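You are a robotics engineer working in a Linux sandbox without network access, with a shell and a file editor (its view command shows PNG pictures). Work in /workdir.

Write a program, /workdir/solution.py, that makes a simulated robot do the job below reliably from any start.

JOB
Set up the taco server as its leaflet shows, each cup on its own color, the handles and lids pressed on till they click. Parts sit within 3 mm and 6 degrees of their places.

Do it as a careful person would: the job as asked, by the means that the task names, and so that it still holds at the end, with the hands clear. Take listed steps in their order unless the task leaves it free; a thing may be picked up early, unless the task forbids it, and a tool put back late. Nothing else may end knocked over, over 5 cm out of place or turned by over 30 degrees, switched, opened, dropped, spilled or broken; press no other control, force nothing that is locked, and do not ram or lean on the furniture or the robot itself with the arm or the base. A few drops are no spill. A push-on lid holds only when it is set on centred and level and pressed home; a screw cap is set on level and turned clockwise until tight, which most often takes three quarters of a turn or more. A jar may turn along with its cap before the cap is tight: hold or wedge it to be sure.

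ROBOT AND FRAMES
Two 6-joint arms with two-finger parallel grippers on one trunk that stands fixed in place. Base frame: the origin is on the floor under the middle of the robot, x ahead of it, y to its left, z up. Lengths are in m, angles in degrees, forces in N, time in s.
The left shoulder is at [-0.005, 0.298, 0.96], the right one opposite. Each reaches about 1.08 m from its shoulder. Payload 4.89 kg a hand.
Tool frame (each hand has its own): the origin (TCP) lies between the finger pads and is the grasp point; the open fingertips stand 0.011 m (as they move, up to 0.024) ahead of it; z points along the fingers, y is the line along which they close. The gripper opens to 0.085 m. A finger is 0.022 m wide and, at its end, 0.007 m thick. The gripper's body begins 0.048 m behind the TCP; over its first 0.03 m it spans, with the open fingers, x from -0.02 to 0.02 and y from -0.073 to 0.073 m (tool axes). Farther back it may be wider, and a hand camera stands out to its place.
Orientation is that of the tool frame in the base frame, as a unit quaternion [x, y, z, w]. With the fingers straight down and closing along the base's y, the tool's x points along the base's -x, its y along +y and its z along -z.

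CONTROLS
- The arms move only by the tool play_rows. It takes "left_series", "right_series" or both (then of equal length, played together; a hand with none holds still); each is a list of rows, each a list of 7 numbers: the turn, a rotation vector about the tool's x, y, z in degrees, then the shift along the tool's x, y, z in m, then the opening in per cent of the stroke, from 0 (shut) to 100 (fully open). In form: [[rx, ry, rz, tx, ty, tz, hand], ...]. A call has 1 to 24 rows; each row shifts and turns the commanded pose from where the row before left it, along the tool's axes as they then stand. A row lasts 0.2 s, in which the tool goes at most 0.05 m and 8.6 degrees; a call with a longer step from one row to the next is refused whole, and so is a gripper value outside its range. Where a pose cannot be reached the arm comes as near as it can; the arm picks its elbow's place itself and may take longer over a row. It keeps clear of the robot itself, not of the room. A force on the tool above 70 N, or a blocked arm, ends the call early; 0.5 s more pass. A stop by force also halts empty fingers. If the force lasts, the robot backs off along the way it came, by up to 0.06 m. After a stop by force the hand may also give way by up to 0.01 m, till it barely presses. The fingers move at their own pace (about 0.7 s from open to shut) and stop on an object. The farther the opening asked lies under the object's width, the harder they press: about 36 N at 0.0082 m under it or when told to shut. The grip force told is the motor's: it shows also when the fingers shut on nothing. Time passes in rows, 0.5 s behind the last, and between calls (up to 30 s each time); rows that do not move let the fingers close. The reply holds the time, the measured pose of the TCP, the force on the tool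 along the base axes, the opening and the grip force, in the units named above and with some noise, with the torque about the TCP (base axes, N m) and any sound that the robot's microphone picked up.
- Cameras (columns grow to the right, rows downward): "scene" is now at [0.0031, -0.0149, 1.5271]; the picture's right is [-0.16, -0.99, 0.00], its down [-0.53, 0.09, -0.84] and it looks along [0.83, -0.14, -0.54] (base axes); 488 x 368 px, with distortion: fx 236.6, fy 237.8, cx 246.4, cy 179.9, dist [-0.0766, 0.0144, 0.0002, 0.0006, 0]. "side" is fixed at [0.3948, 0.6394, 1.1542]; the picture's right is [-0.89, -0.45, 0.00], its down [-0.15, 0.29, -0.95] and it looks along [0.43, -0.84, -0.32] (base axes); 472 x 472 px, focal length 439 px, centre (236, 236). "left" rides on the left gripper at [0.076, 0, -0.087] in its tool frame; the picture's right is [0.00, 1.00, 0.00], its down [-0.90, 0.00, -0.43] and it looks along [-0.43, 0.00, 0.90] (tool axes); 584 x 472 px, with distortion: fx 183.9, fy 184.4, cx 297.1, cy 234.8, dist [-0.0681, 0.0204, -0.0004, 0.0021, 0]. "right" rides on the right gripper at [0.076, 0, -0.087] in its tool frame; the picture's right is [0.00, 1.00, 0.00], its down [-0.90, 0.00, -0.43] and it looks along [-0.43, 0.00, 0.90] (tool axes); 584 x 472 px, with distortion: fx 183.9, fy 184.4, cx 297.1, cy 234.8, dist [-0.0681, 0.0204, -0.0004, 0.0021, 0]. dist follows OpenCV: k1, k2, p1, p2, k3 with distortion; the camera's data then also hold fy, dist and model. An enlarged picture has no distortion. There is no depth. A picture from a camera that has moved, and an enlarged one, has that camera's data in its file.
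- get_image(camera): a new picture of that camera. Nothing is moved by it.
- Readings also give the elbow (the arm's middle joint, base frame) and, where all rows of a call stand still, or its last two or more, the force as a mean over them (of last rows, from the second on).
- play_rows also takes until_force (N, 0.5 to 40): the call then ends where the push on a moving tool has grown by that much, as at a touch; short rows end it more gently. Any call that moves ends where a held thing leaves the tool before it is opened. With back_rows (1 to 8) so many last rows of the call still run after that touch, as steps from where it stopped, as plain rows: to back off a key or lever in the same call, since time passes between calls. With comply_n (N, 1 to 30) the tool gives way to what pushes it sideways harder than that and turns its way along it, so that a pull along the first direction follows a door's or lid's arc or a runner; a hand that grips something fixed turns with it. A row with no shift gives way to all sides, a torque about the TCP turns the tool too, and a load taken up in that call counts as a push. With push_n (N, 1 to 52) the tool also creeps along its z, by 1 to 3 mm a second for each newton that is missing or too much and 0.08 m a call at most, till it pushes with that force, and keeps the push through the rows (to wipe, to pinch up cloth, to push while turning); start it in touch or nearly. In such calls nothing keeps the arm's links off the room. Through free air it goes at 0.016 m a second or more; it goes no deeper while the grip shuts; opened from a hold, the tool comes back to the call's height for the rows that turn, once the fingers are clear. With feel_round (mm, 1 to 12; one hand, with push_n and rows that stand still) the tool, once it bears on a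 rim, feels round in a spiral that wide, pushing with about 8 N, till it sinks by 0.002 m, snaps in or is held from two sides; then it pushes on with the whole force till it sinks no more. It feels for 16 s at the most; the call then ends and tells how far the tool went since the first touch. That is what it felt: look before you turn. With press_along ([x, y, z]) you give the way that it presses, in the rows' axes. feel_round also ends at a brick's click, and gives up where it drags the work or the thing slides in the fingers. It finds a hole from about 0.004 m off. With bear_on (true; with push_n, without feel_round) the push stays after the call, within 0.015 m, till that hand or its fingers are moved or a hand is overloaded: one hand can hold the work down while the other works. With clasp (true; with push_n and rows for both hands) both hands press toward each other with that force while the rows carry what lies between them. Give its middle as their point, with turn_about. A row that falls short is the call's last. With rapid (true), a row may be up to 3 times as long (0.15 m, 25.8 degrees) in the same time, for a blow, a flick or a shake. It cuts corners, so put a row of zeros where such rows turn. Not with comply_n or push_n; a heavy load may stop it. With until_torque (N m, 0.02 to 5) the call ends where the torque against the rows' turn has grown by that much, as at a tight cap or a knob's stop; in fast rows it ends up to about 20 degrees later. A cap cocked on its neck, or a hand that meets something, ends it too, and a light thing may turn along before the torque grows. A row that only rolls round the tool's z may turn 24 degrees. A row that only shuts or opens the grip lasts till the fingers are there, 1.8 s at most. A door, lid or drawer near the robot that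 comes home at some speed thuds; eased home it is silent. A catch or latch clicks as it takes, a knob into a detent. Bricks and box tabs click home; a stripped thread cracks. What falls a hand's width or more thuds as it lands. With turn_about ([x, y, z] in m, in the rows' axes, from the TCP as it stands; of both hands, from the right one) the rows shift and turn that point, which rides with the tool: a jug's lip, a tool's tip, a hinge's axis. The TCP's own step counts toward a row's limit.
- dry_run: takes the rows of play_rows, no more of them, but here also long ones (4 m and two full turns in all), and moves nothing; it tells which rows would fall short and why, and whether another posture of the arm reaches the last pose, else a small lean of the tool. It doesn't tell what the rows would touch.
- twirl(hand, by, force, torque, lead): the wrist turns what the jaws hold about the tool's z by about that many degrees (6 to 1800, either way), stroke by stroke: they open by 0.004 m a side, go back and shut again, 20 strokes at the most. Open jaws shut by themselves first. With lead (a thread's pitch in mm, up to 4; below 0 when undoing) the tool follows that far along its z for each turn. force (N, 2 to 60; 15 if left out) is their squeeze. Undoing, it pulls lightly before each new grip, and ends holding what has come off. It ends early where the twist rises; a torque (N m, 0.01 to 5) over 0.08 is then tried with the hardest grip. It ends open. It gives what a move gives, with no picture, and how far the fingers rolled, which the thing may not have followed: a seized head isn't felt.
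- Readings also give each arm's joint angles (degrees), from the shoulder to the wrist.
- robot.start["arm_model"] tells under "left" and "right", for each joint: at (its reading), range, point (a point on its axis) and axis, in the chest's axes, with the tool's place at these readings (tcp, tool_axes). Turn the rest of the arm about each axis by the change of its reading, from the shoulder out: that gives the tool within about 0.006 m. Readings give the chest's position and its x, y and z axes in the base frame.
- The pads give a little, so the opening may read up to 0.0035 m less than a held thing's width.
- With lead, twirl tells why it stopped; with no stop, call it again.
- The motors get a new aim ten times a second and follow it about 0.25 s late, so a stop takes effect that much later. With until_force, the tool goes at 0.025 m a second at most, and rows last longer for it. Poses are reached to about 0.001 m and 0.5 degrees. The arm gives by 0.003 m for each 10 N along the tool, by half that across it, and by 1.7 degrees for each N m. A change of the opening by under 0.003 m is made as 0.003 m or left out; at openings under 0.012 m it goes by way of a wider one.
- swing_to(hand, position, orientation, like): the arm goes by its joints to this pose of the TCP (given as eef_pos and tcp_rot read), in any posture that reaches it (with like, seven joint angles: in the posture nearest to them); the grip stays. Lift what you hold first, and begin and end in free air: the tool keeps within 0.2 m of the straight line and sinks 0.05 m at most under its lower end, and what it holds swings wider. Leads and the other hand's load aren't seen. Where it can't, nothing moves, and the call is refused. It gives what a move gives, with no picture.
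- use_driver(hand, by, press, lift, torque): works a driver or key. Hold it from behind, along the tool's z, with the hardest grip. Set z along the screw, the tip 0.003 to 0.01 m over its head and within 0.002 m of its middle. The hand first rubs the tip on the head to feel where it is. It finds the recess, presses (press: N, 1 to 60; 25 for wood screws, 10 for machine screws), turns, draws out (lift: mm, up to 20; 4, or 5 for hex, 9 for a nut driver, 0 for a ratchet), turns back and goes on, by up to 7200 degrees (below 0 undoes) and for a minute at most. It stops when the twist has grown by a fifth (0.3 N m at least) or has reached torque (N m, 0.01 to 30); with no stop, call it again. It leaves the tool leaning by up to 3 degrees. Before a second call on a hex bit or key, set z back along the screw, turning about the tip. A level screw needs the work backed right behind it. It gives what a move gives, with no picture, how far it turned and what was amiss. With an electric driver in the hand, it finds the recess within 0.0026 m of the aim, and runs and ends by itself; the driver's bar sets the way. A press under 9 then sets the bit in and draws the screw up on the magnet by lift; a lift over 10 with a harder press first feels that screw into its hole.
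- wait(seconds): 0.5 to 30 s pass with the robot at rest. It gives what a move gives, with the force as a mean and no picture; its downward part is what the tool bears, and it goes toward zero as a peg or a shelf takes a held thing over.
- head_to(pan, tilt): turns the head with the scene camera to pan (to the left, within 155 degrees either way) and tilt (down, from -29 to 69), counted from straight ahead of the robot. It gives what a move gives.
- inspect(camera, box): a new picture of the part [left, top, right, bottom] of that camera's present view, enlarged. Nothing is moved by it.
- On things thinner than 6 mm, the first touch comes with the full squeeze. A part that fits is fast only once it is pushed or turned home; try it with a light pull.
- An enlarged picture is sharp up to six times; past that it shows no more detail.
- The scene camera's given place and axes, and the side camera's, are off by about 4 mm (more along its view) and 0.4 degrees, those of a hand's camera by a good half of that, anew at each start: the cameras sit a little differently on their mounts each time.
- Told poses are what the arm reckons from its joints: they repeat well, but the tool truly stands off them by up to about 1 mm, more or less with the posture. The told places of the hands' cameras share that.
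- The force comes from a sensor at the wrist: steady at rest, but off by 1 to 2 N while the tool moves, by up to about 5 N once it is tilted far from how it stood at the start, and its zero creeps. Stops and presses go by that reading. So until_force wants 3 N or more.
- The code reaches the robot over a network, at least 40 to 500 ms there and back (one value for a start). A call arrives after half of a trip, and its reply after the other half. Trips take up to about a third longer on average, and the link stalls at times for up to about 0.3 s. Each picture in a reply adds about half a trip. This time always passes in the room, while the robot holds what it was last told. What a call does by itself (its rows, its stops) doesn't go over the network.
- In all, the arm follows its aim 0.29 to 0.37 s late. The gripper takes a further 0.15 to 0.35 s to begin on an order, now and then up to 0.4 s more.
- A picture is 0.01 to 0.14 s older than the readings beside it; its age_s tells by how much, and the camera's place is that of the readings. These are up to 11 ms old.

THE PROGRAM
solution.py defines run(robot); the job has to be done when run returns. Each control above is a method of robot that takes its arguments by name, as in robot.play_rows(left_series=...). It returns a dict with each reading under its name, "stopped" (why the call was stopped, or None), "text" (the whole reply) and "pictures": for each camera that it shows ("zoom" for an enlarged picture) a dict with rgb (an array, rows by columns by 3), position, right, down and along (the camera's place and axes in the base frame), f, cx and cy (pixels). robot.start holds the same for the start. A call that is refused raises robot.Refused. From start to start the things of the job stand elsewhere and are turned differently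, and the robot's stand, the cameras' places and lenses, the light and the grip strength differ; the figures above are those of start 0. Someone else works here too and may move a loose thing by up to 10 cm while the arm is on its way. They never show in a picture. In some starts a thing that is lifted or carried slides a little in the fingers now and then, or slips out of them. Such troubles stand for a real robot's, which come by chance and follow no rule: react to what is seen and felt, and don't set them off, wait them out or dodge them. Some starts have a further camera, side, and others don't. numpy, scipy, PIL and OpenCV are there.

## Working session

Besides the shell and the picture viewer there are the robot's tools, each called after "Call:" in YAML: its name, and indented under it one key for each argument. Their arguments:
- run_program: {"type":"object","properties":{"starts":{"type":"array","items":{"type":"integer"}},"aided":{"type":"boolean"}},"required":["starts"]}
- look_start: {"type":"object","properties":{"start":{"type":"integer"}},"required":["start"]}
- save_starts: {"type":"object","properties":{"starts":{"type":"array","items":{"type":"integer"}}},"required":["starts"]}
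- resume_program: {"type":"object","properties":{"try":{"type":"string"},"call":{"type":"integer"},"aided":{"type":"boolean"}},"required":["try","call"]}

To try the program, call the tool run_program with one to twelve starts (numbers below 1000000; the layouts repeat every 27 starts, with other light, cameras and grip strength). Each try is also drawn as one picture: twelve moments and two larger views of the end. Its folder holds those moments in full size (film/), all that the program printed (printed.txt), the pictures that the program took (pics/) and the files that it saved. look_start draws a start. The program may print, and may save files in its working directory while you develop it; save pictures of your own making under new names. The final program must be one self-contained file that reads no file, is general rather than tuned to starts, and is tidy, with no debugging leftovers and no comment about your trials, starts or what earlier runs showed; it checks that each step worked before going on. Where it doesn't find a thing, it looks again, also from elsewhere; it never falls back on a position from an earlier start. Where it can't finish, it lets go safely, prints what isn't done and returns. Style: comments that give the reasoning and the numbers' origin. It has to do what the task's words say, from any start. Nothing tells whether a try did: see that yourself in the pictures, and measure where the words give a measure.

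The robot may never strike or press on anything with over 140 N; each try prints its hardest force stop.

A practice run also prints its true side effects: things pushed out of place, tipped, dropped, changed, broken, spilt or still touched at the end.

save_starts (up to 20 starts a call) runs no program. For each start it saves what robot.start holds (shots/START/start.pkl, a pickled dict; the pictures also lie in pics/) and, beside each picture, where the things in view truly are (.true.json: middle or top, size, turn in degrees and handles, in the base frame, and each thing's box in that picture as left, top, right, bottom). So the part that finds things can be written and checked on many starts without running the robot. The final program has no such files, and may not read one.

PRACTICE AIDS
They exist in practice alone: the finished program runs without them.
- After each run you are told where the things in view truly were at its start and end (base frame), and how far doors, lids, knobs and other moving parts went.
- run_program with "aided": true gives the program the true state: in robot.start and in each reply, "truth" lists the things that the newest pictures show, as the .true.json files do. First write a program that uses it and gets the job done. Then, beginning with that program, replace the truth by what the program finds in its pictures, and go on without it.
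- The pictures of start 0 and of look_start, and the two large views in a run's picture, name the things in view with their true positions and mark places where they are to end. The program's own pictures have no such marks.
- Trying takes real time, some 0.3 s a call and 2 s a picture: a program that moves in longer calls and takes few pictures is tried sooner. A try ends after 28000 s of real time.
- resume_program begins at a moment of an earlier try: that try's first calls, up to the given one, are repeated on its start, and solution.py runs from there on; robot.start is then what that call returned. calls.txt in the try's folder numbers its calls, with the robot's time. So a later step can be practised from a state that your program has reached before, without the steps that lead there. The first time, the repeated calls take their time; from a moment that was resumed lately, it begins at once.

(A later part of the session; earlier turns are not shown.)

```bash
cd /workdir && ls && ls src && wc -l src/* && ls runs | tail -20
```

```text
E4.pkl
bench.py
bench.sh
bench_a0.pkl
bench_a1.pkl
bench_b0.pkl
bench_b1.pkl
bench_c0.pkl
bench_c1.pkl
bench_d0.pkl
bench_d1.pkl
bench_e0.pkl
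bench_e1.pkl
bench_x0.pkl
build.py
cam.py
chk.py
data.py
dev_close.py
dev_collect.py
dev_drop.py
dev_dry.py
dev_inject.py
dev_job.py
dev_log.py
dev_res.py
dev_shell.py
dev_short.py
dev_survey.py
dry.py
dry.sh
dry_fail.pkl
e1.py
e50.py
e51.py
e52.py
e53.py
e54.py
e55.py
e56.py
e60.py
e61.py
e62.py
e63.py
e64.py
e65.py
e66.py
e67.py
e68.py
e69.py
e70.py
e71.py
e72.py
e73.py
e74.py
e75.py
e76.py
e77.py
e78.py
e79.py
e80.py
e81.py
e82.py
e83.py
e84.py
e85.py
e86.py
e87.py
e88.py
e89.py
e90.py
e91.py
e92.py
e93.py
e94.py
e95.py
e96.py
e97.py
e98.py
ed.py
endz.py
ev.sh
exlib.py
final_042.py
final_050.py
final_052.py
final_062.py
fix.txt
j313.pkl
lay.py
lg.sh
lib.py
lib_old.py
log.txt
mock.py
mont.py
o.txt
o1.txt
o2.txt
pics
rec.py
res.sh
resume.pkl
runs
shots
show.py
slides.py
solution.py
src
src_046
src_050
src_052
src_062
start0
t1.py
t10.py
t100.py
t101.py
t102.py
t103.py
t104.py
t105.py
t106.py
t107.py
t108.py
t109.py
t11.py
t110.py
t12.py
t13.py
t13.sh
t14.py
t15.py
t16.py
t17.py
t18.py
t19.py
t2.py
t20.py
t21.py
t22.py
t23.py
t24.py
t25.py
t25.sh
t26.py
t27.py
t28.py
t29.py
t3.py
t30.py
t31.py
t32.py
t33.py
t34.py
t35.py
t36.py
t37.py
t38.py
t39.py
t4.py
t40.py
t41.py
t42.py
t43.py
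t44.py
t45.py
t46.py
t47.py
t48.py
t49.py
t5.py
t50.py
t51.py
t52.py
t53.py
t54.py
t55.py
t56.py
t57.py
t58.py
t59.py
t6.py
t60.py
t61.py
t62.py
t63.py
t64.py
t65.py
t66.py
t67.py
t68.py
t69.py
t7.py
t70.py
t71.py
t72.py
t73.py
t74.py
t75.py
t76.py
t77.py
t78.py
t79.py
t8.py
t80.py
t81.py
t82.py
t83.py
t84.py
t85.py
t86.py
t87.py
t88.py
t89.py
t9.py
t90.py
t91.py
t92.py
t93.py
t94.py
t95.py
t96.py
t97.py
t98.py
t99.py
tr.py
viz.py
wide.pkl
zoom.py
a_head.py
b_shapes.py
c_vision.py
d_search.py
e_arm.py
f_room.py
g_survey.py
h_grips.py
i_seats.py
j_hand.py
k_job.py
z_run.py
   143 src/a_head.py
   404 src/b_shapes.py
   282 src/c_vision.py
   233 src/d_search.py
   286 src/e_arm.py
   288 src/f_room.py
   234 src/g_survey.py
   383 src/h_grips.py
    61 src/i_seats.py
   208 src/j_hand.py
   219 src/k_job.py
    11 src/z_run.py
  2752 total
058_start303
058_start304
058_start306
058_start313
058_start320
059_start307
059_start308
059_start310
059_start311
059_start312
059_start320
060_start308
061_start308
062_start308
063_start314
063_start315
063_start316
063_start318
063_start319
063_start321
```

```bash
cd /workdir && cat src/a_head.py src/k_job.py src/z_run.py
```

```text
"""Set up the taco server as its leaflet shows.

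The leaflet's order is kept: four dividers into the slots, the tie rod through
them, two handles, three cups, three lids, three spoons, three shells.

Every part is known by a wire model of its edges. Parts are found by matching
these models to enlarged pictures and measured by fitting them to the edges:
once before the grasp, once in the hand over their place, and once after the
release. Grasps and routes are chosen against a model of the arms and of all
that was seen on the table. Lengths are in metres and angles in degrees, but the
parts' drawings are in millimetres. A pose is a 4 x 4 matrix.
"""
import itertools
from collections import defaultdict, namedtuple
from contextlib import suppress
from functools import cache, cached_property

import cv2
import numpy as np
from scipy import ndimage
from scipy.optimize import least_squares
from scipy.spatial import KDTree
from scipy.spatial.transform import Rotation

MM = 0.001


class Setback(Exception):
    """A step did not work out; it may be tried again."""


class Blocked(Setback):
    """No clear way leads to a place; nothing has moved."""


class Lost(Setback):
    """Something is not where it was thought to be: the table has to be looked over again."""


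# --------------------------------------------------------------------------
# Poses
# --------------------------------------------------------------------------

X, Y, Z = np.eye(3)
# The tool with its fingers down and its camera on the robot's side.
DOWN = np.diag([-1.0, 1.0, -1.0, 1.0])
inv = np.linalg.inv


def norm(v):
    return np.linalg.norm(v, axis=-1)


def unit(v):
    v = np.asarray(v, float)
    return v / np.maximum(norm(v), 1e-12)[..., None]


def dot(a, b):
    return np.einsum('...i,...i->...', a, b)


def shift(v):
    """The pose (or poses) of a shift by v."""
    v = np.asarray(v, float)
    pose = np.tile(np.eye(4), v.shape[:-1] + (1, 1))
    pose[..., :3, 3] = v
    return pose


def turn(axis, degrees=1.0):
    """The pose (or poses) of a turn by the rotation vector axis * degrees."""
    vector = np.asarray(degrees, float)[..., None] * axis
    pose = shift(np.zeros_like(vector))
    matrix = Rotation.from_rotvec(vector.reshape(-1, 3), degrees=True).as_matrix()
    pose[..., :3, :3] = matrix.reshape(vector.shape + (3,))
    return pose


def motion(six):
    """A shift and a rotation vector as one pose."""
    return shift(six[..., :3]) @ turn(six[..., 3:])


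def six_of(pose):
    """The inverse of motion."""
    return np.r_[pose[:3, 3], Rotation.from_matrix(pose[:3, :3]).as_rotvec(degrees=True)]


def frame(origin, x, y, z):
    pose = shift(origin)
    pose[:3, :3] = np.column_stack([x, y, z])
    return pose


def place_of(pose):
    return pose[..., :3, 3]


def moved_to(pose, place):
    """The same orientation at another place."""
    return shift(place - place_of(pose)) @ pose


def carry(pose, points):
    """Points given in the pose's frame, in the frame that the pose is given in."""
    points = np.asarray(points, float)
    origin = place_of(pose) if points.ndim == 1 else pose[..., None, :3, 3]
    return swing(pose, points) + origin


def swing(pose, vectors):
    return vectors @ np.swapaxes(pose[..., :3, :3], -1, -2)


def heading(v):
    return np.degrees(np.arctan2(v[..., 1], v[..., 0]))


def angle_between(a, b):
    return np.degrees(np.arccos(np.clip(dot(unit(a), unit(b)), -1, 1)))


def turn_onto(a, b):
    """The least turn that takes direction a to direction b."""
    return turn(unit(np.cross(a, b)), angle_between(a, b))


def lattice(*axes):
    """Every combination of the values given for each axis, one a row."""
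    return np.stack(np.meshgrid(*axes, indexing='ij'), -1).reshape(-1, len(axes)).astype(float)


def corners_of(boxes):
    return np.vstack([lattice(*box.T) for box in boxes])


def span(reach, step):
    """Steps from -reach to reach, with zero among them."""
    count = int(reach / step + 1e-6)
    return np.arange(-count, count + 1) * step




# --------------------------------------------------------------------------
# The job
# --------------------------------------------------------------------------

class Job:
    PATIENCE = 10  # setbacks at one place
    PRESSES = (15, 25, 35, 45, 52)  # newtons; a push fit takes up to 45

    def __init__(self, robot):
        self.rig = Rig(robot)
        self.room = Room(self.rig)
        self.survey = Survey(self.room)
        self.steps = seats_in_order()
        self.due = []       # the seats of the steps that have been begun
        self.hand = None    # the handling that is under way
        self.upset = False  # has something gone wrong since the last look round?

    def handle(self, part, arm=None):
        """Put an arm to work on a part, with the other arm out of its way."""
        arm = arm or self.rig.arms[0]
        self.survey.park(self.rig.other(arm))
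        if not arm.camera.trued:
            self.survey.true_up(arm.camera)
        self.hand = Handling(self.survey, arm, part)
        return self.hand

    def plan(self, seat, parts):
        """One of the parts and its next move: into the seat or else to a handier place."""
        planners = [Planner(self.room, part, seat) for part in parts]
        for move in (Planner.direct, Planner.staged, Planner.pushed):
            plans = list(filter(all, zip(planners, map(move, planners))))
            if plans:  # the most awkward part goes first, while there is most room on the base
                planner, transfer = max(plans, key=lambda plan: (plan[0].part.astray, plan[1].cost))
                push = planner.is_doubtful(transfer.grip) and planner.pushed()
                return planner.part, push or transfer
        return None

    def make_room(self, parts):
        """A seated fellow that hems in one of the parts, and the move that takes it away."""
        pairs = [(norm(seat.part.middle - part.middle), seat) for part in parts for seat in self.due
                 if seat.part and seat.shape is part.shape and not seat.locked]
        for distance, seat in sorted(pairs, key=lambda pair: pair[0]):
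            transfer = distance < 0.1 and Planner(self.room, seat.part, seat).staged()
            if transfer:
                return seat.vacate(), transfer
        return None

    def choose(self, seat, parts):
        """The next move toward filling the seat. What has fallen on the base goes first."""
        in_the_way = [part for part in parts if self.room.is_on_base(part.cloud()[:, :3])]
        for group in (in_the_way, [part for part in parts if part not in in_the_way]):
            choice = self.plan(seat, group) or self.make_room(group)
            if choice:
                return choice
        for part in parts:
            self.survey.miss(part)
        raise Lost(f'no {seat.shape.name} is in sight and in reach')

    def make_move(self, seat, part, transfer):
        """Carry out one move. Tells whether the part is now in the seat, the right way round."""
        hand, base = self.handle(part, transfer.arm), self.room.base
        last_move = seat.holds(transfer.goal @ shift(-seat.short * seat.outward), base)
        if part.shape is SPOON:  # it may roll on its stem: only a grip on its bowl sets it square
            last_move &= transfer.grip.width < 6 * MM
        seat.failed_grips.append(transfer.grip)  # until it has proved itself
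        part.berths = [part.pose, transfer.goal]
        if transfer.grip.width:
            hand.take(transfer.grip)
            if self.room.is_on_base(place_of(transfer.goal)):
                self.rig.clicked = False
                hand.insert(seat, transfer.goal)
                seat.clicked, seat.adopted, part.astray = self.rig.clicked, False, False
                hand.let_go(seat.short * seat.outward[2])
            else:
                hand.lay_down(transfer.goal)
                hand.let_go()
            seat.failed_grips.pop()
        else:
            hand.push_aside(transfer.grip, transfer.goal)
        return last_move

    def bring(self, seat):
        """Fetch a part and put it into the seat, unless one has fallen into it."""
        room, parts = self.room, self.room.loose(seat.shape)
        for part in parts:
            if not seat.adopted and part.astray and seat.holds(part.pose, room.base, seat.snap):
                self.handle(part).hover()
                seat.adopted = True
                return part
        part, transfer = self.choose(seat, parts)
        if part in parts and part.shape is DIVIDER and part.pose[2, 2] > 0.9:
            self.handle(part).look_from_the_side()
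            part, transfer = self.choose(seat, [part])
        for _ in range(5):
            if self.make_move(seat, part, transfer):
                return part
            self.survey.trace_all()
            parts = [each for each in parts if each is part or each.astray]
            part, transfer = self.choose(seat, parts)
        raise Setback(f'no grip serves for the {part.shape.name}')

    def is_home(self, seat, views):
        """Measure a seat's part in some views, and compare with its place."""
        part = seat.part
        if seat.clicked:
            part.pose = self.room.base.pose @ seat.pose
        fit = best_fit(part.shape, part.pose, views, (3 * MM, 3 * MM, 3 * MM, 2, 2, 2),
                       (1 * MM, 1 * MM, 0.7 * MM, 0.5, 0.5, 0.5), self.room.screens(but=part))
        if fit.seen > 15:
            if fit.score < 0.25:
                raise Setback(f'the {part.shape.name} is not in its place')
            part.pose = fit.pose
        return seat.holds(part.pose, self.room.base)

    def check(self, seat):
        """Is the part at its place, as seen from where the hand is now?"""
        views = self.survey.views_on_base(self.hand.arm, seat.part.surround(0.05))
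        return self.is_home(seat, views)

    def finish(self, seat):
        """Bring a part that has entered its seat all the way home. Tells whether it is."""
        shape, hand = seat.shape, self.hand
        home = self.check(seat)
        if seat.snap and not seat.clicked:
            # A press would wedge a part that does not stand square.
            square = seat.holds(seat.part.pose, self.room.base, seat.snap)
            home = seat.clicked = square and hand.press(self.PRESSES)
        elif not home and shape is ROD:
            hand.shove(seat)
            home = self.check(seat)
        elif not home and (seat.clicked or shape in (DIVIDER, SPOON)):
            hand.press(self.PRESSES[:1])
            home = self.check(seat)
        return home

    def install(self, seat):
        if seat.part:
            self.handle(seat.part).hover()
        else:
            seat.part = self.bring(seat)
            seat.part.seated, seat.part.astray = True, False
            # Another fallen part may have been leaning on this one.
            self.upset = any(part.astray for part in self.room.parts)
        seat.done = self.finish(seat)
        if not seat.done:
            raise Setback(f'the {seat.shape.name} does not sit right')

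    def reopen(self, seat, reason):
        """Note a setback at a seat. A loose part in it is looked at anew, from all sides."""
        print(f'Trying again: {reason}.')
        self.upset, seat.done = True, False
        seat.setbacks += 1
        if seat.part and not seat.locked and seat.setbacks < self.PATIENCE:
            seat.vacate().astray = True

    def review(self):
        """Look whether later work has moved any part off its place."""
        room, arm = self.room, self.handle(self.room.base).arm
        room.travel(arm, room.lookout(arm, room.base.middle, 0.28))
        views = self.survey.views_on_base(arm, room.base.surround(0.04))
        fallen = [(part.pose, part.shape.solids) for part in room.parts if part.astray]
        for seat in filter(lambda seat: seat.done, self.due):
            # A closed cup is measured by its lid, and a fallen part would mislead the fit.
            closed = seat.locked and seat.shape in CUPS.values()
            if not closed and not sunk_share(seat.part.cloud()[:, :3], fallen, 5 * MM):
                try:
                    if not self.is_home(seat, views):
                        raise Setback(f'the {seat.shape.name} has shifted')
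                except Setback as setback:
                    self.reopen(seat, setback)

    def look_round(self, setbacks):
        """Bring the room's model up to date after a setback."""
        self.survey.trace_all()
        if self.survey.stale:
            self.survey.take_stock((0.03, -0.03, 0)[setbacks % 3])  # from other places each time
        self.upset = False
        self.review()

    def open_seats(self):
        return [seat for seat in self.due if not seat.done and seat.setbacks < self.PATIENCE]

    def next_seat(self):
        """The first open seat. A troublesome cup waits for the others: they may be in the way."""
        seats = self.open_seats()
        cups = itertools.takewhile(lambda seat: seat.shape in CUPS.values(), seats)
        return min(cups, key=lambda seat: seat.setbacks // 3, default=seats[0])

    def assemble(self):
        self.survey.begin()
        self.survey.take_stock()
        for step in self.steps:
            self.due += step
            while self.open_seats():
                seat = self.next_seat()
                try:
                    if self.upset:
                        self.look_round(seat.setbacks)
                    else:
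                        self.install(seat)
                        if not self.open_seats():
                            self.review()
                except (Setback, self.rig.robot.Refused) as setback:
                    self.survey.stale |= isinstance(setback, Lost)
                    self.reopen(seat, setback)
                    self.free_hand()
            if not all(seat.part for seat in self.due):
                raise Setback('a step cannot be finished')

    def free_hand(self):
        if self.hand and self.hand.arm.held:
            self.hand.empty()

    def withdraw(self):
        self.free_hand()
        for arm in self.rig.arms:
            self.survey.park(arm)


def run(robot):
    job = Job(robot)
    for work in (job.assemble, job.withdraw):
        try:
            work()
        except (Setback, robot.Refused) as setback:
            print(f'Stopped: {setback}.')
    missing = [seat.shape.name for step in job.steps for seat in step if not seat.done]
    print('Not done: ' + ', '.join(missing) if missing else 'The taco server is set up.')
```

```bash
cd /workdir && cat src/j_hand.py src/i_seats.py
```

```text
# --------------------------------------------------------------------------
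# Taking, placing and pressing one part
# --------------------------------------------------------------------------

class Handling:
    """One arm at work on one part."""

    TOUCH, GENTLE = 6, 3.5  # newtons; the force sensor errs by up to 2 N

    def __init__(self, survey, arm, part):
        self.survey, self.room, self.arm, self.part = survey, survey.room, arm, part
        self.origin = part.pose  # where the part was taken

    def look(self, twins=(np.eye(4),)):
        """Measure the resting part from where the hand is now."""
        part = self.part
        view = self.arm.camera.view(part.surround(0.015))
        lean = 3 if part.shape in (HANDLE, SPOON, SHELL) else 0
        fits = [best_fit(part.shape, part.pose @ twin, [view], (3 * MM, 3 * MM, 0, lean, lean, 3),
                         (1 * MM, 1 * MM, 0.4 * MM, 0.3, 0.3, 0.5), self.room.screens(but=part))
                for twin in twins]
        fit = max(fits, key=lambda fit: fit.score)
        plainly_gone = fit.score < 0.15 and fit.seen > 40
        if fit.score > 0.3:
            part.pose = fit.pose
        elif plainly_gone or not part.astray:  # else it has just been seen from all sides
            self.survey.miss(part)
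            raise Lost(f'the {part.shape.name} is not where it was')

    def hover(self):
        self.room.travel(self.arm, self.room.lookout(self.arm, self.part.middle, 0.22))

    def look_from_the_side(self):
        """Tell which end of a divider has the hole: from above it does not show."""
        arm, part = self.arm, self.part
        across = swing(part.pose, X)
        across *= np.sign(across @ (part.middle - arm.root))
        self.room.travel(arm, self.room.lookout(arm, part.middle, 0.2, unit(0.8 * across - Z)))
        self.look(part.shape.twins)

    def take(self, grip):
        arm, part, room = self.arm, self.part, self.room
        arm.opening = min(grip.width + 16 * MM, STROKE)
        room.travel(arm, part.pose @ grip.pose @ shift(-STAND_OFF * Z))
        self.look()
        tool, planner = part.pose @ grip.pose, Planner(room, part)
        # This look may differ by 0.6 mm from the one that the grip was chosen by.
        opening = (planner.opening(tool, grip.width)[0]
                   or planner.opening(tool, grip.width, leeway=0.6 * MM)[0])
        if not opening or not np.isfinite(planner.strain(arm, tool, LIFT * Z)):
            raise Setback(f'the {part.shape.name} needs another grip')
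        arm.opening = opening
        arm.move(tool @ shift(-STAND_OFF * Z), settle=3)
        if arm.move(tool, until_force=10):
            arm.move(tool @ shift(-STAND_OFF * Z))
            raise Lost(f'the fingers met something on their way to the {part.shape.name}')
        arm.held, arm.hold, arm.held_width = part, inv(arm.pose) @ part.pose, grip.width
        if part.shape.brittle:
            square_on = abs(grip.pose[0, 1]) > 0.98 and not part.astray
            arm.pinch_lightly(grip.width, (0.3 if square_on else 1.5) * MM)
        else:
            arm.jaws(max(grip.width - part.shape.squeeze, 0))
        # The pads give by up to 3.5 mm.
        if not arm.is_holding or abs(arm.width - grip.width) > 3.5 * MM:
            self.let_go()
            part.astray = True
            raise Setback(f'the jaws missed the {part.shape.name}')
        self.origin = part.pose
        if arm.nudge(LIFT * Z, 8 * MM) or not arm.is_holding:
            raise Setback(f'the {part.shape.name} did not come along')

    def fills_the_jaws(self, pose):
        """Would the part, with that pose, keep the jaws as far apart as they are?"""
        arm = self.arm
        body = carry(inv(arm.pose) @ pose, self.part.shape.body)
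        # The pads' outermost 1.5 mm hold nothing.
        across = between_pads(body, tip_ahead(arm.width) * Z, 1.5 * MM)[:, 1]
        return len(across) > 0 and np.ptp(across) > 0.75 * arm.width

    def sight(self, mouth, lead):
        """Measure the base round a point on it, and how the part sits in the hand."""
        arm, part, room = self.arm, self.part, self.room
        part.pose = arm.pose @ arm.hold
        views = self.survey.views_on_base(arm, np.vstack(
            [part.surround(0.01), mouth + lattice((-0.08, 0.08), (-0.08, 0.08), (0, 0.04))]))
        pads = arm.pose @ shift((tip_ahead(arm.width) - 6 * MM) * Z)
        # A part slides and turns in the plane of the pads; only a round bar can also roll in them.
        roll = 2 if part.shape is HANDLE else 0
        # The rod's polished sides hardly show: an edge of the base may pass for one of them.
        wary = (max(lead, 0.1), self.fills_the_jaws) if part.shape is ROD else (lead,)
        fit = best_fit(part.shape, part.pose, views, (5 * MM, 0.7 * MM, 9 * MM, roll, 6, roll),
                       (0.6 * MM, 0.6 * MM, 0.6 * MM, 0.2, 0.5, 0.2), room.screens(but=part),
                       pads, *wary)
        if fit.score < 0.25 or not arm.is_holding:
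            raise Setback(f'the {part.shape.name} is not seen in the hand')
        part.pose, arm.hold = fit.pose, inv(arm.pose) @ fit.pose

    def sink(self, tool, inward, near_enough):
        """Go along inward to a tool pose, feeling for the way. Gives what is left to go."""
        arm, brittle = self.arm, self.part.shape.brittle
        gentle = brittle or inward[2] > -0.5  # a level push of 6 N slides the base
        arm.move(shift((not brittle) * 0.5 * MM * inward) @ tool, 3 * MM,
                 until_force=self.GENTLE if gentle else self.TOUCH)
        if place_of(tool - arm.pose) @ inward > near_enough and arm.is_holding and not gentle:
            arm.push(inward, 14, feel_round=3)
        return place_of(tool - arm.pose) @ inward

    def insert(self, seat, goal):
        """Bring the held part to its goal in the seat, by sight first and then by touch."""
        arm, base = self.arm, self.room.base
        goal, way = inv(base.pose) @ goal, seat.depth - seat.short

        def tool(out):
            return base.pose @ shift(out * seat.outward) @ goal @ inv(arm.hold)

        self.room.travel(arm, tool(way + HOVER))
        # Each new try aims to another side, by about the play of the parts in their holes.
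        asides = iter(np.r_[[0 * Z], circle(0 * Z, 1.1 * MM, 5, seat.outward)[1:]])
        for lead in (0.12, 0.03, 0.03, 0, 0, 0):  # at first it most likely sits as it was taken
            self.sight(carry(base.pose, place_of(seat.pose) * (1, 1, 0)), lead)
            off = six_of(inv(arm.pose) @ tool(way + HOVER))
            if norm(off[:3]) < 5 * MM and norm(off[3:]) < 4:
                aside = shift(swing(base.pose, next(asides)))
                arm.move(aside @ tool(way + 5 * MM))
                left = self.sink(aside @ tool(0), -swing(base.pose, seat.outward),
                                 3 * MM if seat.snap else 1.5 * MM)
                print('   to go %.1f' % (left * 1e3), file=LOG)  # DEV
                if left < max(seat.spare, seat.snap):
                    return
            arm.move(tool(way + HOVER))
        raise Setback(f'the {self.part.shape.name} does not go into its place')

    def lay_down(self, goal):
        """Set the held part on the table, or back into its holder."""
        tool = goal @ inv(self.arm.hold)
        self.room.travel(self.arm, shift(LIFT * Z) @ tool)
        self.sink(tool, -Z, 4 * MM)

    def let_go(self, gap=0.0):
        """Open as wide as there is room for, and back off. The part settles by the gap under it."""
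        arm, part = self.arm, self.part
        part.pose = shift(-gap * Z) @ arm.pose @ arm.hold
        opening, _ = Planner(self.room, part).opening(arm.pose, arm.held_width)
        arm.jaws(max(opening or 12 * MM, arm.width + 3 * MM))
        arm.held = None
        arm.move(arm.pose @ shift(-STAND_OFF * Z), 0.01)

    def empty(self):
        """Free the hand after a setback. Put back or fallen, the part has to be looked at anew."""
        arm = self.arm
        arm.follow([], 4)  # jaws that lost their part take a moment to shut
        if arm.is_holding:
            try:
                self.lay_down(self.origin)
            except Setback:
                arm.nudge((self.room.height - arm.pose[2, 3]) * Z, 5 * MM, until_force=self.GENTLE)
        else:  # the hand runs on for up to three rows after a loss
            back = place_of(self.origin - arm.pose @ arm.hold) * (1, 1, 0)
            self.part.trail = unit(back) * min(norm(back), 3 * ROW_SHIFT)
        self.let_go()
        self.part.astray = True

    def push_aside(self, grip, goal):
        """Push the part toward a goal with the shut fingertips, as far as it goes easily."""
        arm, part = self.arm, self.part
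        tool = part.pose @ grip.pose
        arm.opening, part.astray = 0.0, True
        self.room.travel(arm, tool @ shift(-STAND_OFF * Z))
        arm.move(tool, 5 * MM, until_force=self.GENTLE)
        arm.nudge(place_of(goal - part.pose), 4 * MM, until_force=self.GENTLE)
        part.pose = shift(place_of(arm.pose - tool) * (1, 1, 0)) @ part.pose
        arm.move(arm.pose @ shift(-STAND_OFF * Z))

    def poise(self, tip, yaws):
        """Bring the shut fingertips to a point, pointing down and turned by one of the yaws."""
        arm, room = self.arm, self.room
        turns = turn(Z, heading(swing(room.base.pose, X)) + np.array(yaws))
        tools = shift(tip + tip_ahead(0) * Z) @ turns @ DOWN
        _, roll, strain = arm.posture(tools)
        arm.opening = 0.0
        costs = np.where(room.allows(arm, tools), strain + abs(roll), np.inf)
        room.travel(arm, tools[np.argmin(costs)])

    def press(self, forces):
        """Press on the part's top with shut fingers, ever harder. Tells whether it clicked."""
        arm, part, rig = self.arm, self.part, self.room.rig
        rig.clicked = False
        self.poise(carry(part.pose, part.shape.bounds[1] * Z) + 8 * MM * Z, (0, 90, 180, 270))
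        arm.nudge(-20 * MM * Z, 3 * MM, until_force=self.TOUCH)
        for force in forces:
            if not rig.clicked:
                arm.push(-Z, force, 1.6)
        arm.nudge(0.07 * Z)  # up to 25 mm of this only take the strain off the arm
        return rig.clicked

    def shove(self, seat):
        """Push the tie rod home by its knob."""
        arm, base = self.arm, self.room.base
        behind = np.array([ROD_KNOB * MM + PAD_HALF_WIDTH, 0, -7 * MM])
        outward = swing(base.pose, seat.outward)
        end = carry(base.pose @ seat.pose, behind)
        way = place_of(self.part.pose - base.pose @ seat.pose) @ outward + 8 * MM
        self.poise(end + way * outward, (0, 180))
        arm.nudge(-(way + 3 * MM) * outward, 3 * MM, until_force=self.GENTLE)
        left = max((place_of(arm.pose) - end) @ outward, 0)
        self.part.pose = shift(left * outward) @ base.pose @ seat.pose
        arm.nudge(5 * MM * outward)
        arm.nudge(STAND_OFF * Z)
# --------------------------------------------------------------------------
# The places on the base
# --------------------------------------------------------------------------

class Seat:
    """A part's place in the base's frame. The part goes into it by depth, against outward."""

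    def __init__(self, shape, place, depth, outward=Z, short=0, spare=2.5, snap=0):
        self.shape, self.pose = shape, shift(np.multiply(place, MM))
        self.depth, self.outward = depth * MM, outward
        self.short = short * MM  # the hand lets go this far before the end
        self.spare = spare * MM  # or, if it is stopped, at most so much sooner
        self.snap = snap * MM    # the last stretch, which takes a press
        self.keeper = None       # the seat whose part holds this one in
        self.part = None
        self.clicked = self.done = False
        self.adopted = False     # was its part last found in it, rather than put there?
        self.setbacks, self.failed_grips = 0, []

    @property
    def locked(self):
        return self.clicked or bool(self.keeper and self.keeper.part)

    def vacate(self):
        """Give up the part that is in this place."""
        part, self.part, self.done = self.part, None, False
        part.seated = False
        return part

    def holds(self, pose, base, raised=0.0):
        """Is a part with that pose at this place, or at most so far straight over it?"""
        shape, pose = self.shape, inv(base.pose @ self.pose) @ pose
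        angle = min(norm(six_of(pose @ alike)[3:]) for alike in shape.alike)
        if shape.round_about is not None:
            angle = np.degrees(np.arccos(min(pose[shape.round_about, shape.round_about], 1)))
        off = carry(pose, shape.middle) - shape.middle
        print('   misfit', shape.name, (off / MM).round(1), '%.1f' % angle, file=LOG)  # DEV
        # A little inside the 3 mm and 6 degrees that are asked for.
        return norm(off - np.clip(off[2], 0, raised) * Z) < 2.5 * MM and angle < 5


def seats_in_order():
    """All places, step by step as on the leaflet."""
    dividers = [Seat(DIVIDER, (x, 0, 0), 10) for x in SLOTS_X[::-1]]
    # The knob is heavy: let go of much sooner, the rod would lever a divider out of its slot.
    rod = Seat(ROD, (SLOTS_X[-1] + 3, ROD_Y, ROD_Z), ROD_SHAFT, X, short=42, spare=6)
    handles = [Seat(HANDLE, (x, 0, 0), HANDLE_PIN, snap=8) for x in (-HANDLE_X, HANDLE_X)]
    cups = [Seat(CUPS[colour], (WELL_X, y, -WELL_DEPTH), WELL_DEPTH)
            for colour, y in WELLS_Y.items()]
    lids = [Seat(LID, (WELL_X, y, CUP_HEIGHT - WELL_DEPTH - LID_SKIRT), LID_SKIRT, snap=4)
            for y in WELLS_Y.values()]
    spoons = [Seat(SPOON, (SPOON_X, y, -SPOON_DEPTH), SPOON_DEPTH) for y in WELLS_Y.values()]
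    # The middle shell comes last, so that only one has to go in beside others. Shells are
    # let go of just over the base: the fingers would crack the rims of those beside them.
    bays = np.convolve(SLOTS_X, (0.5, 0.5), 'valid')[[0, 2, 1]]
    shells = [Seat(SHELL, (x, 0, 0), 30, short=3) for x in bays]
    for seat, keeper in (*zip(cups, lids), *itertools.product([*dividers, rod], [rod])):
        seat.keeper = keeper
    return [dividers, [rod], handles, cups, lids, spoons, shells]
```

```bash
cd /workdir && cat src/e_arm.py; diff -rq src src_062
```

```text
# --------------------------------------------------------------------------
# The robot
# --------------------------------------------------------------------------

USUAL_HEIGHT = 0.74  # of a table; it is measured later, with the base on it
STROKE = 85.3 * MM
PAD_HALF_WIDTH = 11 * MM
ROW_SHIFT, ROW_TURN, ROWS_A_CALL = 0.04, 8.0, 24  # a little under what play_rows allows


def tip_ahead(opening):
    """How far the fingertips stand ahead of the TCP: they swing on links 57 mm long."""
    return np.sqrt(0.057 ** 2 - (opening / 2 - 0.006) ** 2) - 0.0325


def hand_boxes(opening):
    """Boxes round the gripper in the tool's frame, as measured in pictures of it."""
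    tip, half = tip_ahead(opening) / MM, opening / 2 / MM
    boxes = [((-19, -48 - 0.7 * half, tip - 75), (19, 48 + 0.7 * half, tip - 60)),  # links
             ((-20, -64 - 0.3 * half, -100), (20, 64 + 0.3 * half, tip - 75)),
             ((-38, -38, -220), (38, 38, -90)),    # body
             ((-56, -17, -126), (-30, 17, -80)),   # the box on its back
             ((84, -17, -125), (100, 17, -82)),    # camera
             ((38, -17, -125), (84, 17, -91))]
    for side in (1, -1):
        for wide, inner, outer, back, front in ((11, 0, 6.5, 38, 0),      # pad
                                                (7.5, 6.5, 13.5, 45, 7),  # its carrier
                                                (14, 0, 32, 60, 42)):     # knuckle
            low, high = sorted((side * (half + inner), side * (half + outer)))
            boxes.append(((-wide, low, tip - back), (wide, high, tip - front)))
    return np.array(boxes) * MM


def between(start, end, step=ROW_SHIFT, long_way=False):
    """Poses from start (left out) to end, at most one row apart.

    The turn about the vertical is made on its own, so that what is held stays upright.
    """
    change = end[:3, :3] @ start[:3, :3].T
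    yaw = np.degrees(np.arctan2(change[1, 0] - change[0, 1], change[0, 0] + change[1, 1]))
    rest = six_of(turn(Z, -yaw) @ end @ inv(start))[3:]
    yaw -= long_way * np.copysign(360, yaw)
    way = place_of(end) - place_of(start)
    count = int(max(norm(way) / step, np.hypot(yaw, norm(rest)) / ROW_TURN)) + 1
    share = np.arange(1, count + 1) / count
    return moved_to(turn(Z, yaw * share) @ turn(rest, share) @ start,
                    place_of(start) + share[:, None] * way)


class Camera:
    """A camera's lens and place, so as to ask for the enlarged picture of some points."""

    SHARPEST = 6  # an enlarged picture gains no detail past this
    TABLE_TINT = np.float32([0.85, 1, 1.2])  # the table's blue, as cameras see it on average

    def __init__(self, rig, name, arm=None):
        self.rig, self.name, self.arm = rig, name, arm
        self.lens = rig.robot.start['pictures'][name]
        self.size = np.array(self.lens['rgb'].shape[1::-1])
        self.mount = inv(self.carrier) @ camera_pose(self.lens)
        self.error = np.eye(4)  # from its told pose to its true one
        self.trued = False
        self.cast = self.colour_cast()

    @property
    def carrier(self):
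        return self.arm.pose if self.arm else np.eye(4)

    def pixels(self, points):
        lens = self.lens
        local = carry(inv(self.carrier @ self.mount @ self.error), points)
        flat = np.clip(local[:, :2] / np.maximum(local[:, 2:], 0.01), -2, 2)
        k1, k2 = lens.get('dist', (0, 0))[:2]
        square = dot(flat, flat)[:, None]
        return (lens['cx'], lens['cy']) + lens['f'] * flat * (1 + square * (k1 + k2 * square))

    def colour_cast(self):
        """The camera's gain in each colour. The bluest third of what lies ahead is table."""
        pixels = self.pixels(lattice(np.arange(0.6, 1, 0.005), span(0.7, 0.005), [USUAL_HEIGHT]))
        columns, rows = pixels[((pixels > 0) & (pixels < self.size)).all(1)].astype(int).T
        rgb = cv2.blur(np.float32(self.lens['rgb']), (3, 3))[rows, columns] + 4
        rgb = rgb[np.argsort(rgb[:, 0] / rgb[:, 2])[len(rgb) // 10:len(rgb) // 3]]
        tint = np.median([self.TABLE_TINT, *(rgb / rgb[:, 1:2])], 0)
        return (tint / self.TABLE_TINT) ** 0.7  # the rest may be sheen or shade

    def view(self, points):
        pixels = self.pixels(points)
        low, high = np.clip([pixels.min(0), pixels.max(0)], 0, self.size)
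        half = max(((high - low) / self.size).max(), 1 / self.SHARPEST) * self.size / 2
        middle = np.clip((low + high) / 2, half, self.size - half)
        box = [int(round(v)) for v in (*(middle - half), *(middle + half))]
        picture = self.rig.robot.inspect(camera=self.name, box=box)['pictures']['zoom']
        return View(picture, camera_pose(picture) @ self.error, self.rig.screens(), self.cast)


class Arm:
    """One arm with its gripper and its camera."""

    LEAST_ELBOW = 9    # nearer to full stretch the arm follows its rows badly
    WRIST_RANGE = 173  # its stop is at 175
    WRIST_FOLD = 269   # the first wrist joint's stop is at 273
    LEAST_SKEW = 18    # the wrist locks where the tool comes parallel to the elbow's axis

    def __init__(self, rig, side):
        self.rig, self.side = rig, side
        model = rig.robot.start['arm_model'][side]
        joints = np.array(model['point']) + rig.readings['chest position']
        across, tool = unit(model['axis'][1]), unit(model['axis'][6])
        self.root = joints[0]
        self.upper = norm(np.cross(joints[3] - joints[1], across))
        self.fore = norm(np.cross(joints[4] - joints[3], across))
        # The upper arm, the forearm and the hand each swing in a plane of their own.
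        self.planes = (joints[[1, 3, 5]] - self.root) @ across
        to_tcp = np.array(model['tcp']) - model['point'][5]
        self.wrist_link, self.hand_length = norm(np.cross(to_tcp, tool)), abs(to_tcp @ tool)
        self.aim, self.opening = self.pose, self.width  # as last asked for
        self.camera = Camera(rig, side, self)
        # The part in the hand, its pose in the tool's frame, and its width between the pads.
        self.held = self.hold = self.held_width = None

    def reading(self, name):
        return self.rig.readings[f'{self.side}_{name}']

    @property
    def pose(self):
        pose = shift(self.reading('eef_pos'))
        pose[:3, :3] = Rotation.from_quat(self.reading('tcp_rot')).as_matrix()
        return pose

    @property
    def width(self):
        return self.reading('width')

    @property
    def is_holding(self):
        """Empty jaws press only when they are shut; at rest the force reads under 0.4 N."""
        return self.width > 2 * MM and self.reading('gripper_force') > 0.7

    def posture(self, poses):
        """The arm, elbow up, for tool poses: its links, its wrist's roll, and its strain.

        A link is a capsule: two ends and a radius. The strain grows toward the
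        joints' limits and is infinite where the arm does not get there.
        """
        tcp, along = place_of(poses), poses[..., :3, 2]
        hand = tcp - self.hand_length * along
        away = hand - self.root
        distance = np.maximum(norm(away[..., :2]), 0.15)
        bearing = np.radians(heading(away)) - np.arcsin(self.planes[2] / distance)
        out = np.stack([np.cos(bearing), np.sin(bearing), 0 * bearing], -1)
        across = np.cross(Z, out)
        link = unit(np.cross(along, across))
        middle = hand - self.wrist_link * link
        wrist = middle + (self.planes[1] - self.planes[2]) * across
        far, high = dot(wrist - self.root, out), (wrist - self.root)[..., 2]
        stretch = np.hypot(far, high)
        bend = (stretch ** 2 - self.upper ** 2 - self.fore ** 2) / (2 * self.upper * self.fore)
        rise = np.arctan2(high, far) + np.arccos(np.clip(
            (stretch ** 2 + self.upper ** 2 - self.fore ** 2) / (2 * stretch * self.upper), -1, 1))
        upper = self.upper * (np.cos(rise)[..., None] * out + np.sin(rise)[..., None] * Z)
        shoulder = self.root + self.planes[0] * across
        elbow = self.root + self.planes[1] * across + upper
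        back = -poses[..., :3, 0]
        roll = np.degrees(np.arctan2(dot(np.cross(link, back), along), dot(link, back)))
        bend = np.degrees(np.arccos(np.clip(bend, -1, 1)))
        fold = 90 + bend + np.degrees(np.arctan2(link[..., 2], dot(link, out)) - rise)
        skew = 90 - np.abs(angle_between(along, across) - 90)
        to_spare = np.min([bend - self.LEAST_ELBOW, self.WRIST_RANGE - np.abs(roll),
                           self.WRIST_FOLD - fold, skew - self.LEAST_SKEW], 0)
        # With the wrist folded, the gripper may come round to the forearm.
        palm, forearm = tcp - 0.1 * along - wrist, unit(elbow - wrist)
        apart = norm(palm - np.maximum(dot(palm, forearm), 0)[..., None] * forearm)
        reached = (to_spare > 0) & (far > 0.1) & (apart > 0.13)
        links = [(shoulder, shoulder + upper, 0.07), (shoulder + upper, elbow, 0.07),
                 (elbow, wrist, 0.05), (wrist + 0.02 * unit(wrist - middle), middle, 0.045),
                 (middle - 0.02 * link, hand, 0.045),
                 (hand - 0.02 * along, tcp - 0.17 * along, 0.04)]
        return links, roll, np.where(reached, np.maximum(25 - to_spare, 0) ** 2 / 15, np.inf)

    def spheres(self, poses):
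        """Centres and radii of spheres that cover the arm from its elbow on."""
        links = self.posture(poses)[0][1:]
        centres = [a + share * (b - a) for a, b, _ in links for share in (0, 0.25, 0.5, 0.75, 1)]
        return np.stack(centres, -2), np.repeat([link[2] for link in links], 5)

    def screens(self):
        """The arm as boxes that hide things from the cameras."""
        screens = [(self.pose, hand_boxes(self.width))]
        for a, b, radius in self.posture(self.pose)[0]:
            box = np.outer((-0.72, 0.72), [radius] * 3) + [0 * Z, norm(b - a) * Z]
            screens.append((shift(a) @ turn_onto(Z + 1e-6 * X, b - a), [box]))
        return screens

    def rows(self, poses):
        """The rows that lead through the poses."""
        hand = float(np.clip(100 * self.opening / STROKE, 0, 100))
        steps = [six_of(inv(a) @ b).round(9).tolist() for a, b in zip([self.aim, *poses], poses)]
        return [[*step[3:], *step[:3], hand] for step in steps]

    def manages(self, path):
        """Does the robot agree that it can follow a path? Only a steep hand leaves doubt."""
        if path[:, 2, 2].max() < -0.5:
            return True
        rows = self.rows(path[::-(len(path) // ROWS_A_CALL + 1)][::-1])
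        verdict = self.rig.robot.dry_run(**{f'{self.side}_series': rows})['text']
        return 'would fall short' not in verdict

    def play(self, poses, **options):
        """Play a row for each pose. Gives the reason of a stop, if any."""
        rows = self.rows(poses)
        for first in range(0, len(rows), ROWS_A_CALL):
            series = {f'{self.side}_series': rows[first:first + ROWS_A_CALL]}
            stopped = self.rig.note(self.rig.robot.play_rows(**series, **options))
            if stopped:
                return stopped
        return None

    def follow(self, poses, settle=1, **options):
        """Go through the poses, and stand still for some rows at the end."""
        path = [self.aim, *poses]
        stopped = self.play(path[1:] + path[-1:] * settle, **options)
        # Rows go on from the commanded pose, which the tool misses by half a millimetre at
        # random. Only a stop, giving way or falling short puts that pose where the tool is.
        miss = six_of(inv(path[-1]) @ self.pose)
        gave_way = stopped or 'push_n' in options or norm(miss[:3]) > 3 * MM
        self.aim = path[-1] @ motion(miss * (1 if gave_way else 0.25))
        return stopped

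    def move(self, pose, step=0.02, **options):
        return self.follow(between(self.aim, pose, step), **options)

    def nudge(self, way, step=0.02, **options):
        return self.move(shift(way) @ self.aim, step, **options)

    def push(self, way, force, seconds=1.0, **options):
        """Creep along a direction till the tool pushes with that force."""
        along = [float(v) for v in swing(inv(self.pose), way)]
        return self.follow([], int(seconds / 0.2), push_n=force, press_along=along, **options)

    def jaws(self, opening):
        self.opening = opening
        return self.play([self.aim])

    def pinch_lightly(self, width, doubt):
        """Close on a brittle thing a little farther each time, till it is held with about 2 N.

        That takes 0.3 to 0.8 mm of squeeze, and half a millimetre more may crack it.
        """
        opening, firm = width + doubt, 0
        # The first firm touch may only have turned the thing square.
        while firm < 2 and opening > width - 1.2 * MM - doubt:
            self.jaws(opening + 3.5 * MM)  # the jaws make no smaller steps
            self.jaws(opening)
            firm += self.reading('gripper_force') > 1.8
            opening -= 0.085 * MM if firm else 0.17 * MM


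class Rig:
    """The robot with its newest readings."""

    def __init__(self, robot):
        self.robot = robot
        self.readings = dict(robot.start)
        self.clicked = False  # has a snap fit been heard since this was last reset?
        self.arms = [Arm(self, 'right'), Arm(self, 'left')]
        self.head = Camera(self, 'scene')

    def note(self, reply):
        self.readings.update(reply)
        self.clicked |= 'snap' in str(reply.get('heard'))
        return reply.get('stopped')

    def screens(self):
        return [screen for arm in self.arms for screen in arm.screens()]

    def other(self, arm):
        return self.arms[arm is self.arms[0]]

    def face(self, point):
        """Turn the head to a point."""
        way = point - place_of(self.head.mount)
        tilt = np.clip(90 - angle_between(way, -Z), 0, 68)
        self.note(self.robot.head_to(pan=float(heading(way)), tilt=float(tilt)))
        self.head.mount = camera_pose(self.robot.get_image(camera='scene')['pictures']['scene'])
```

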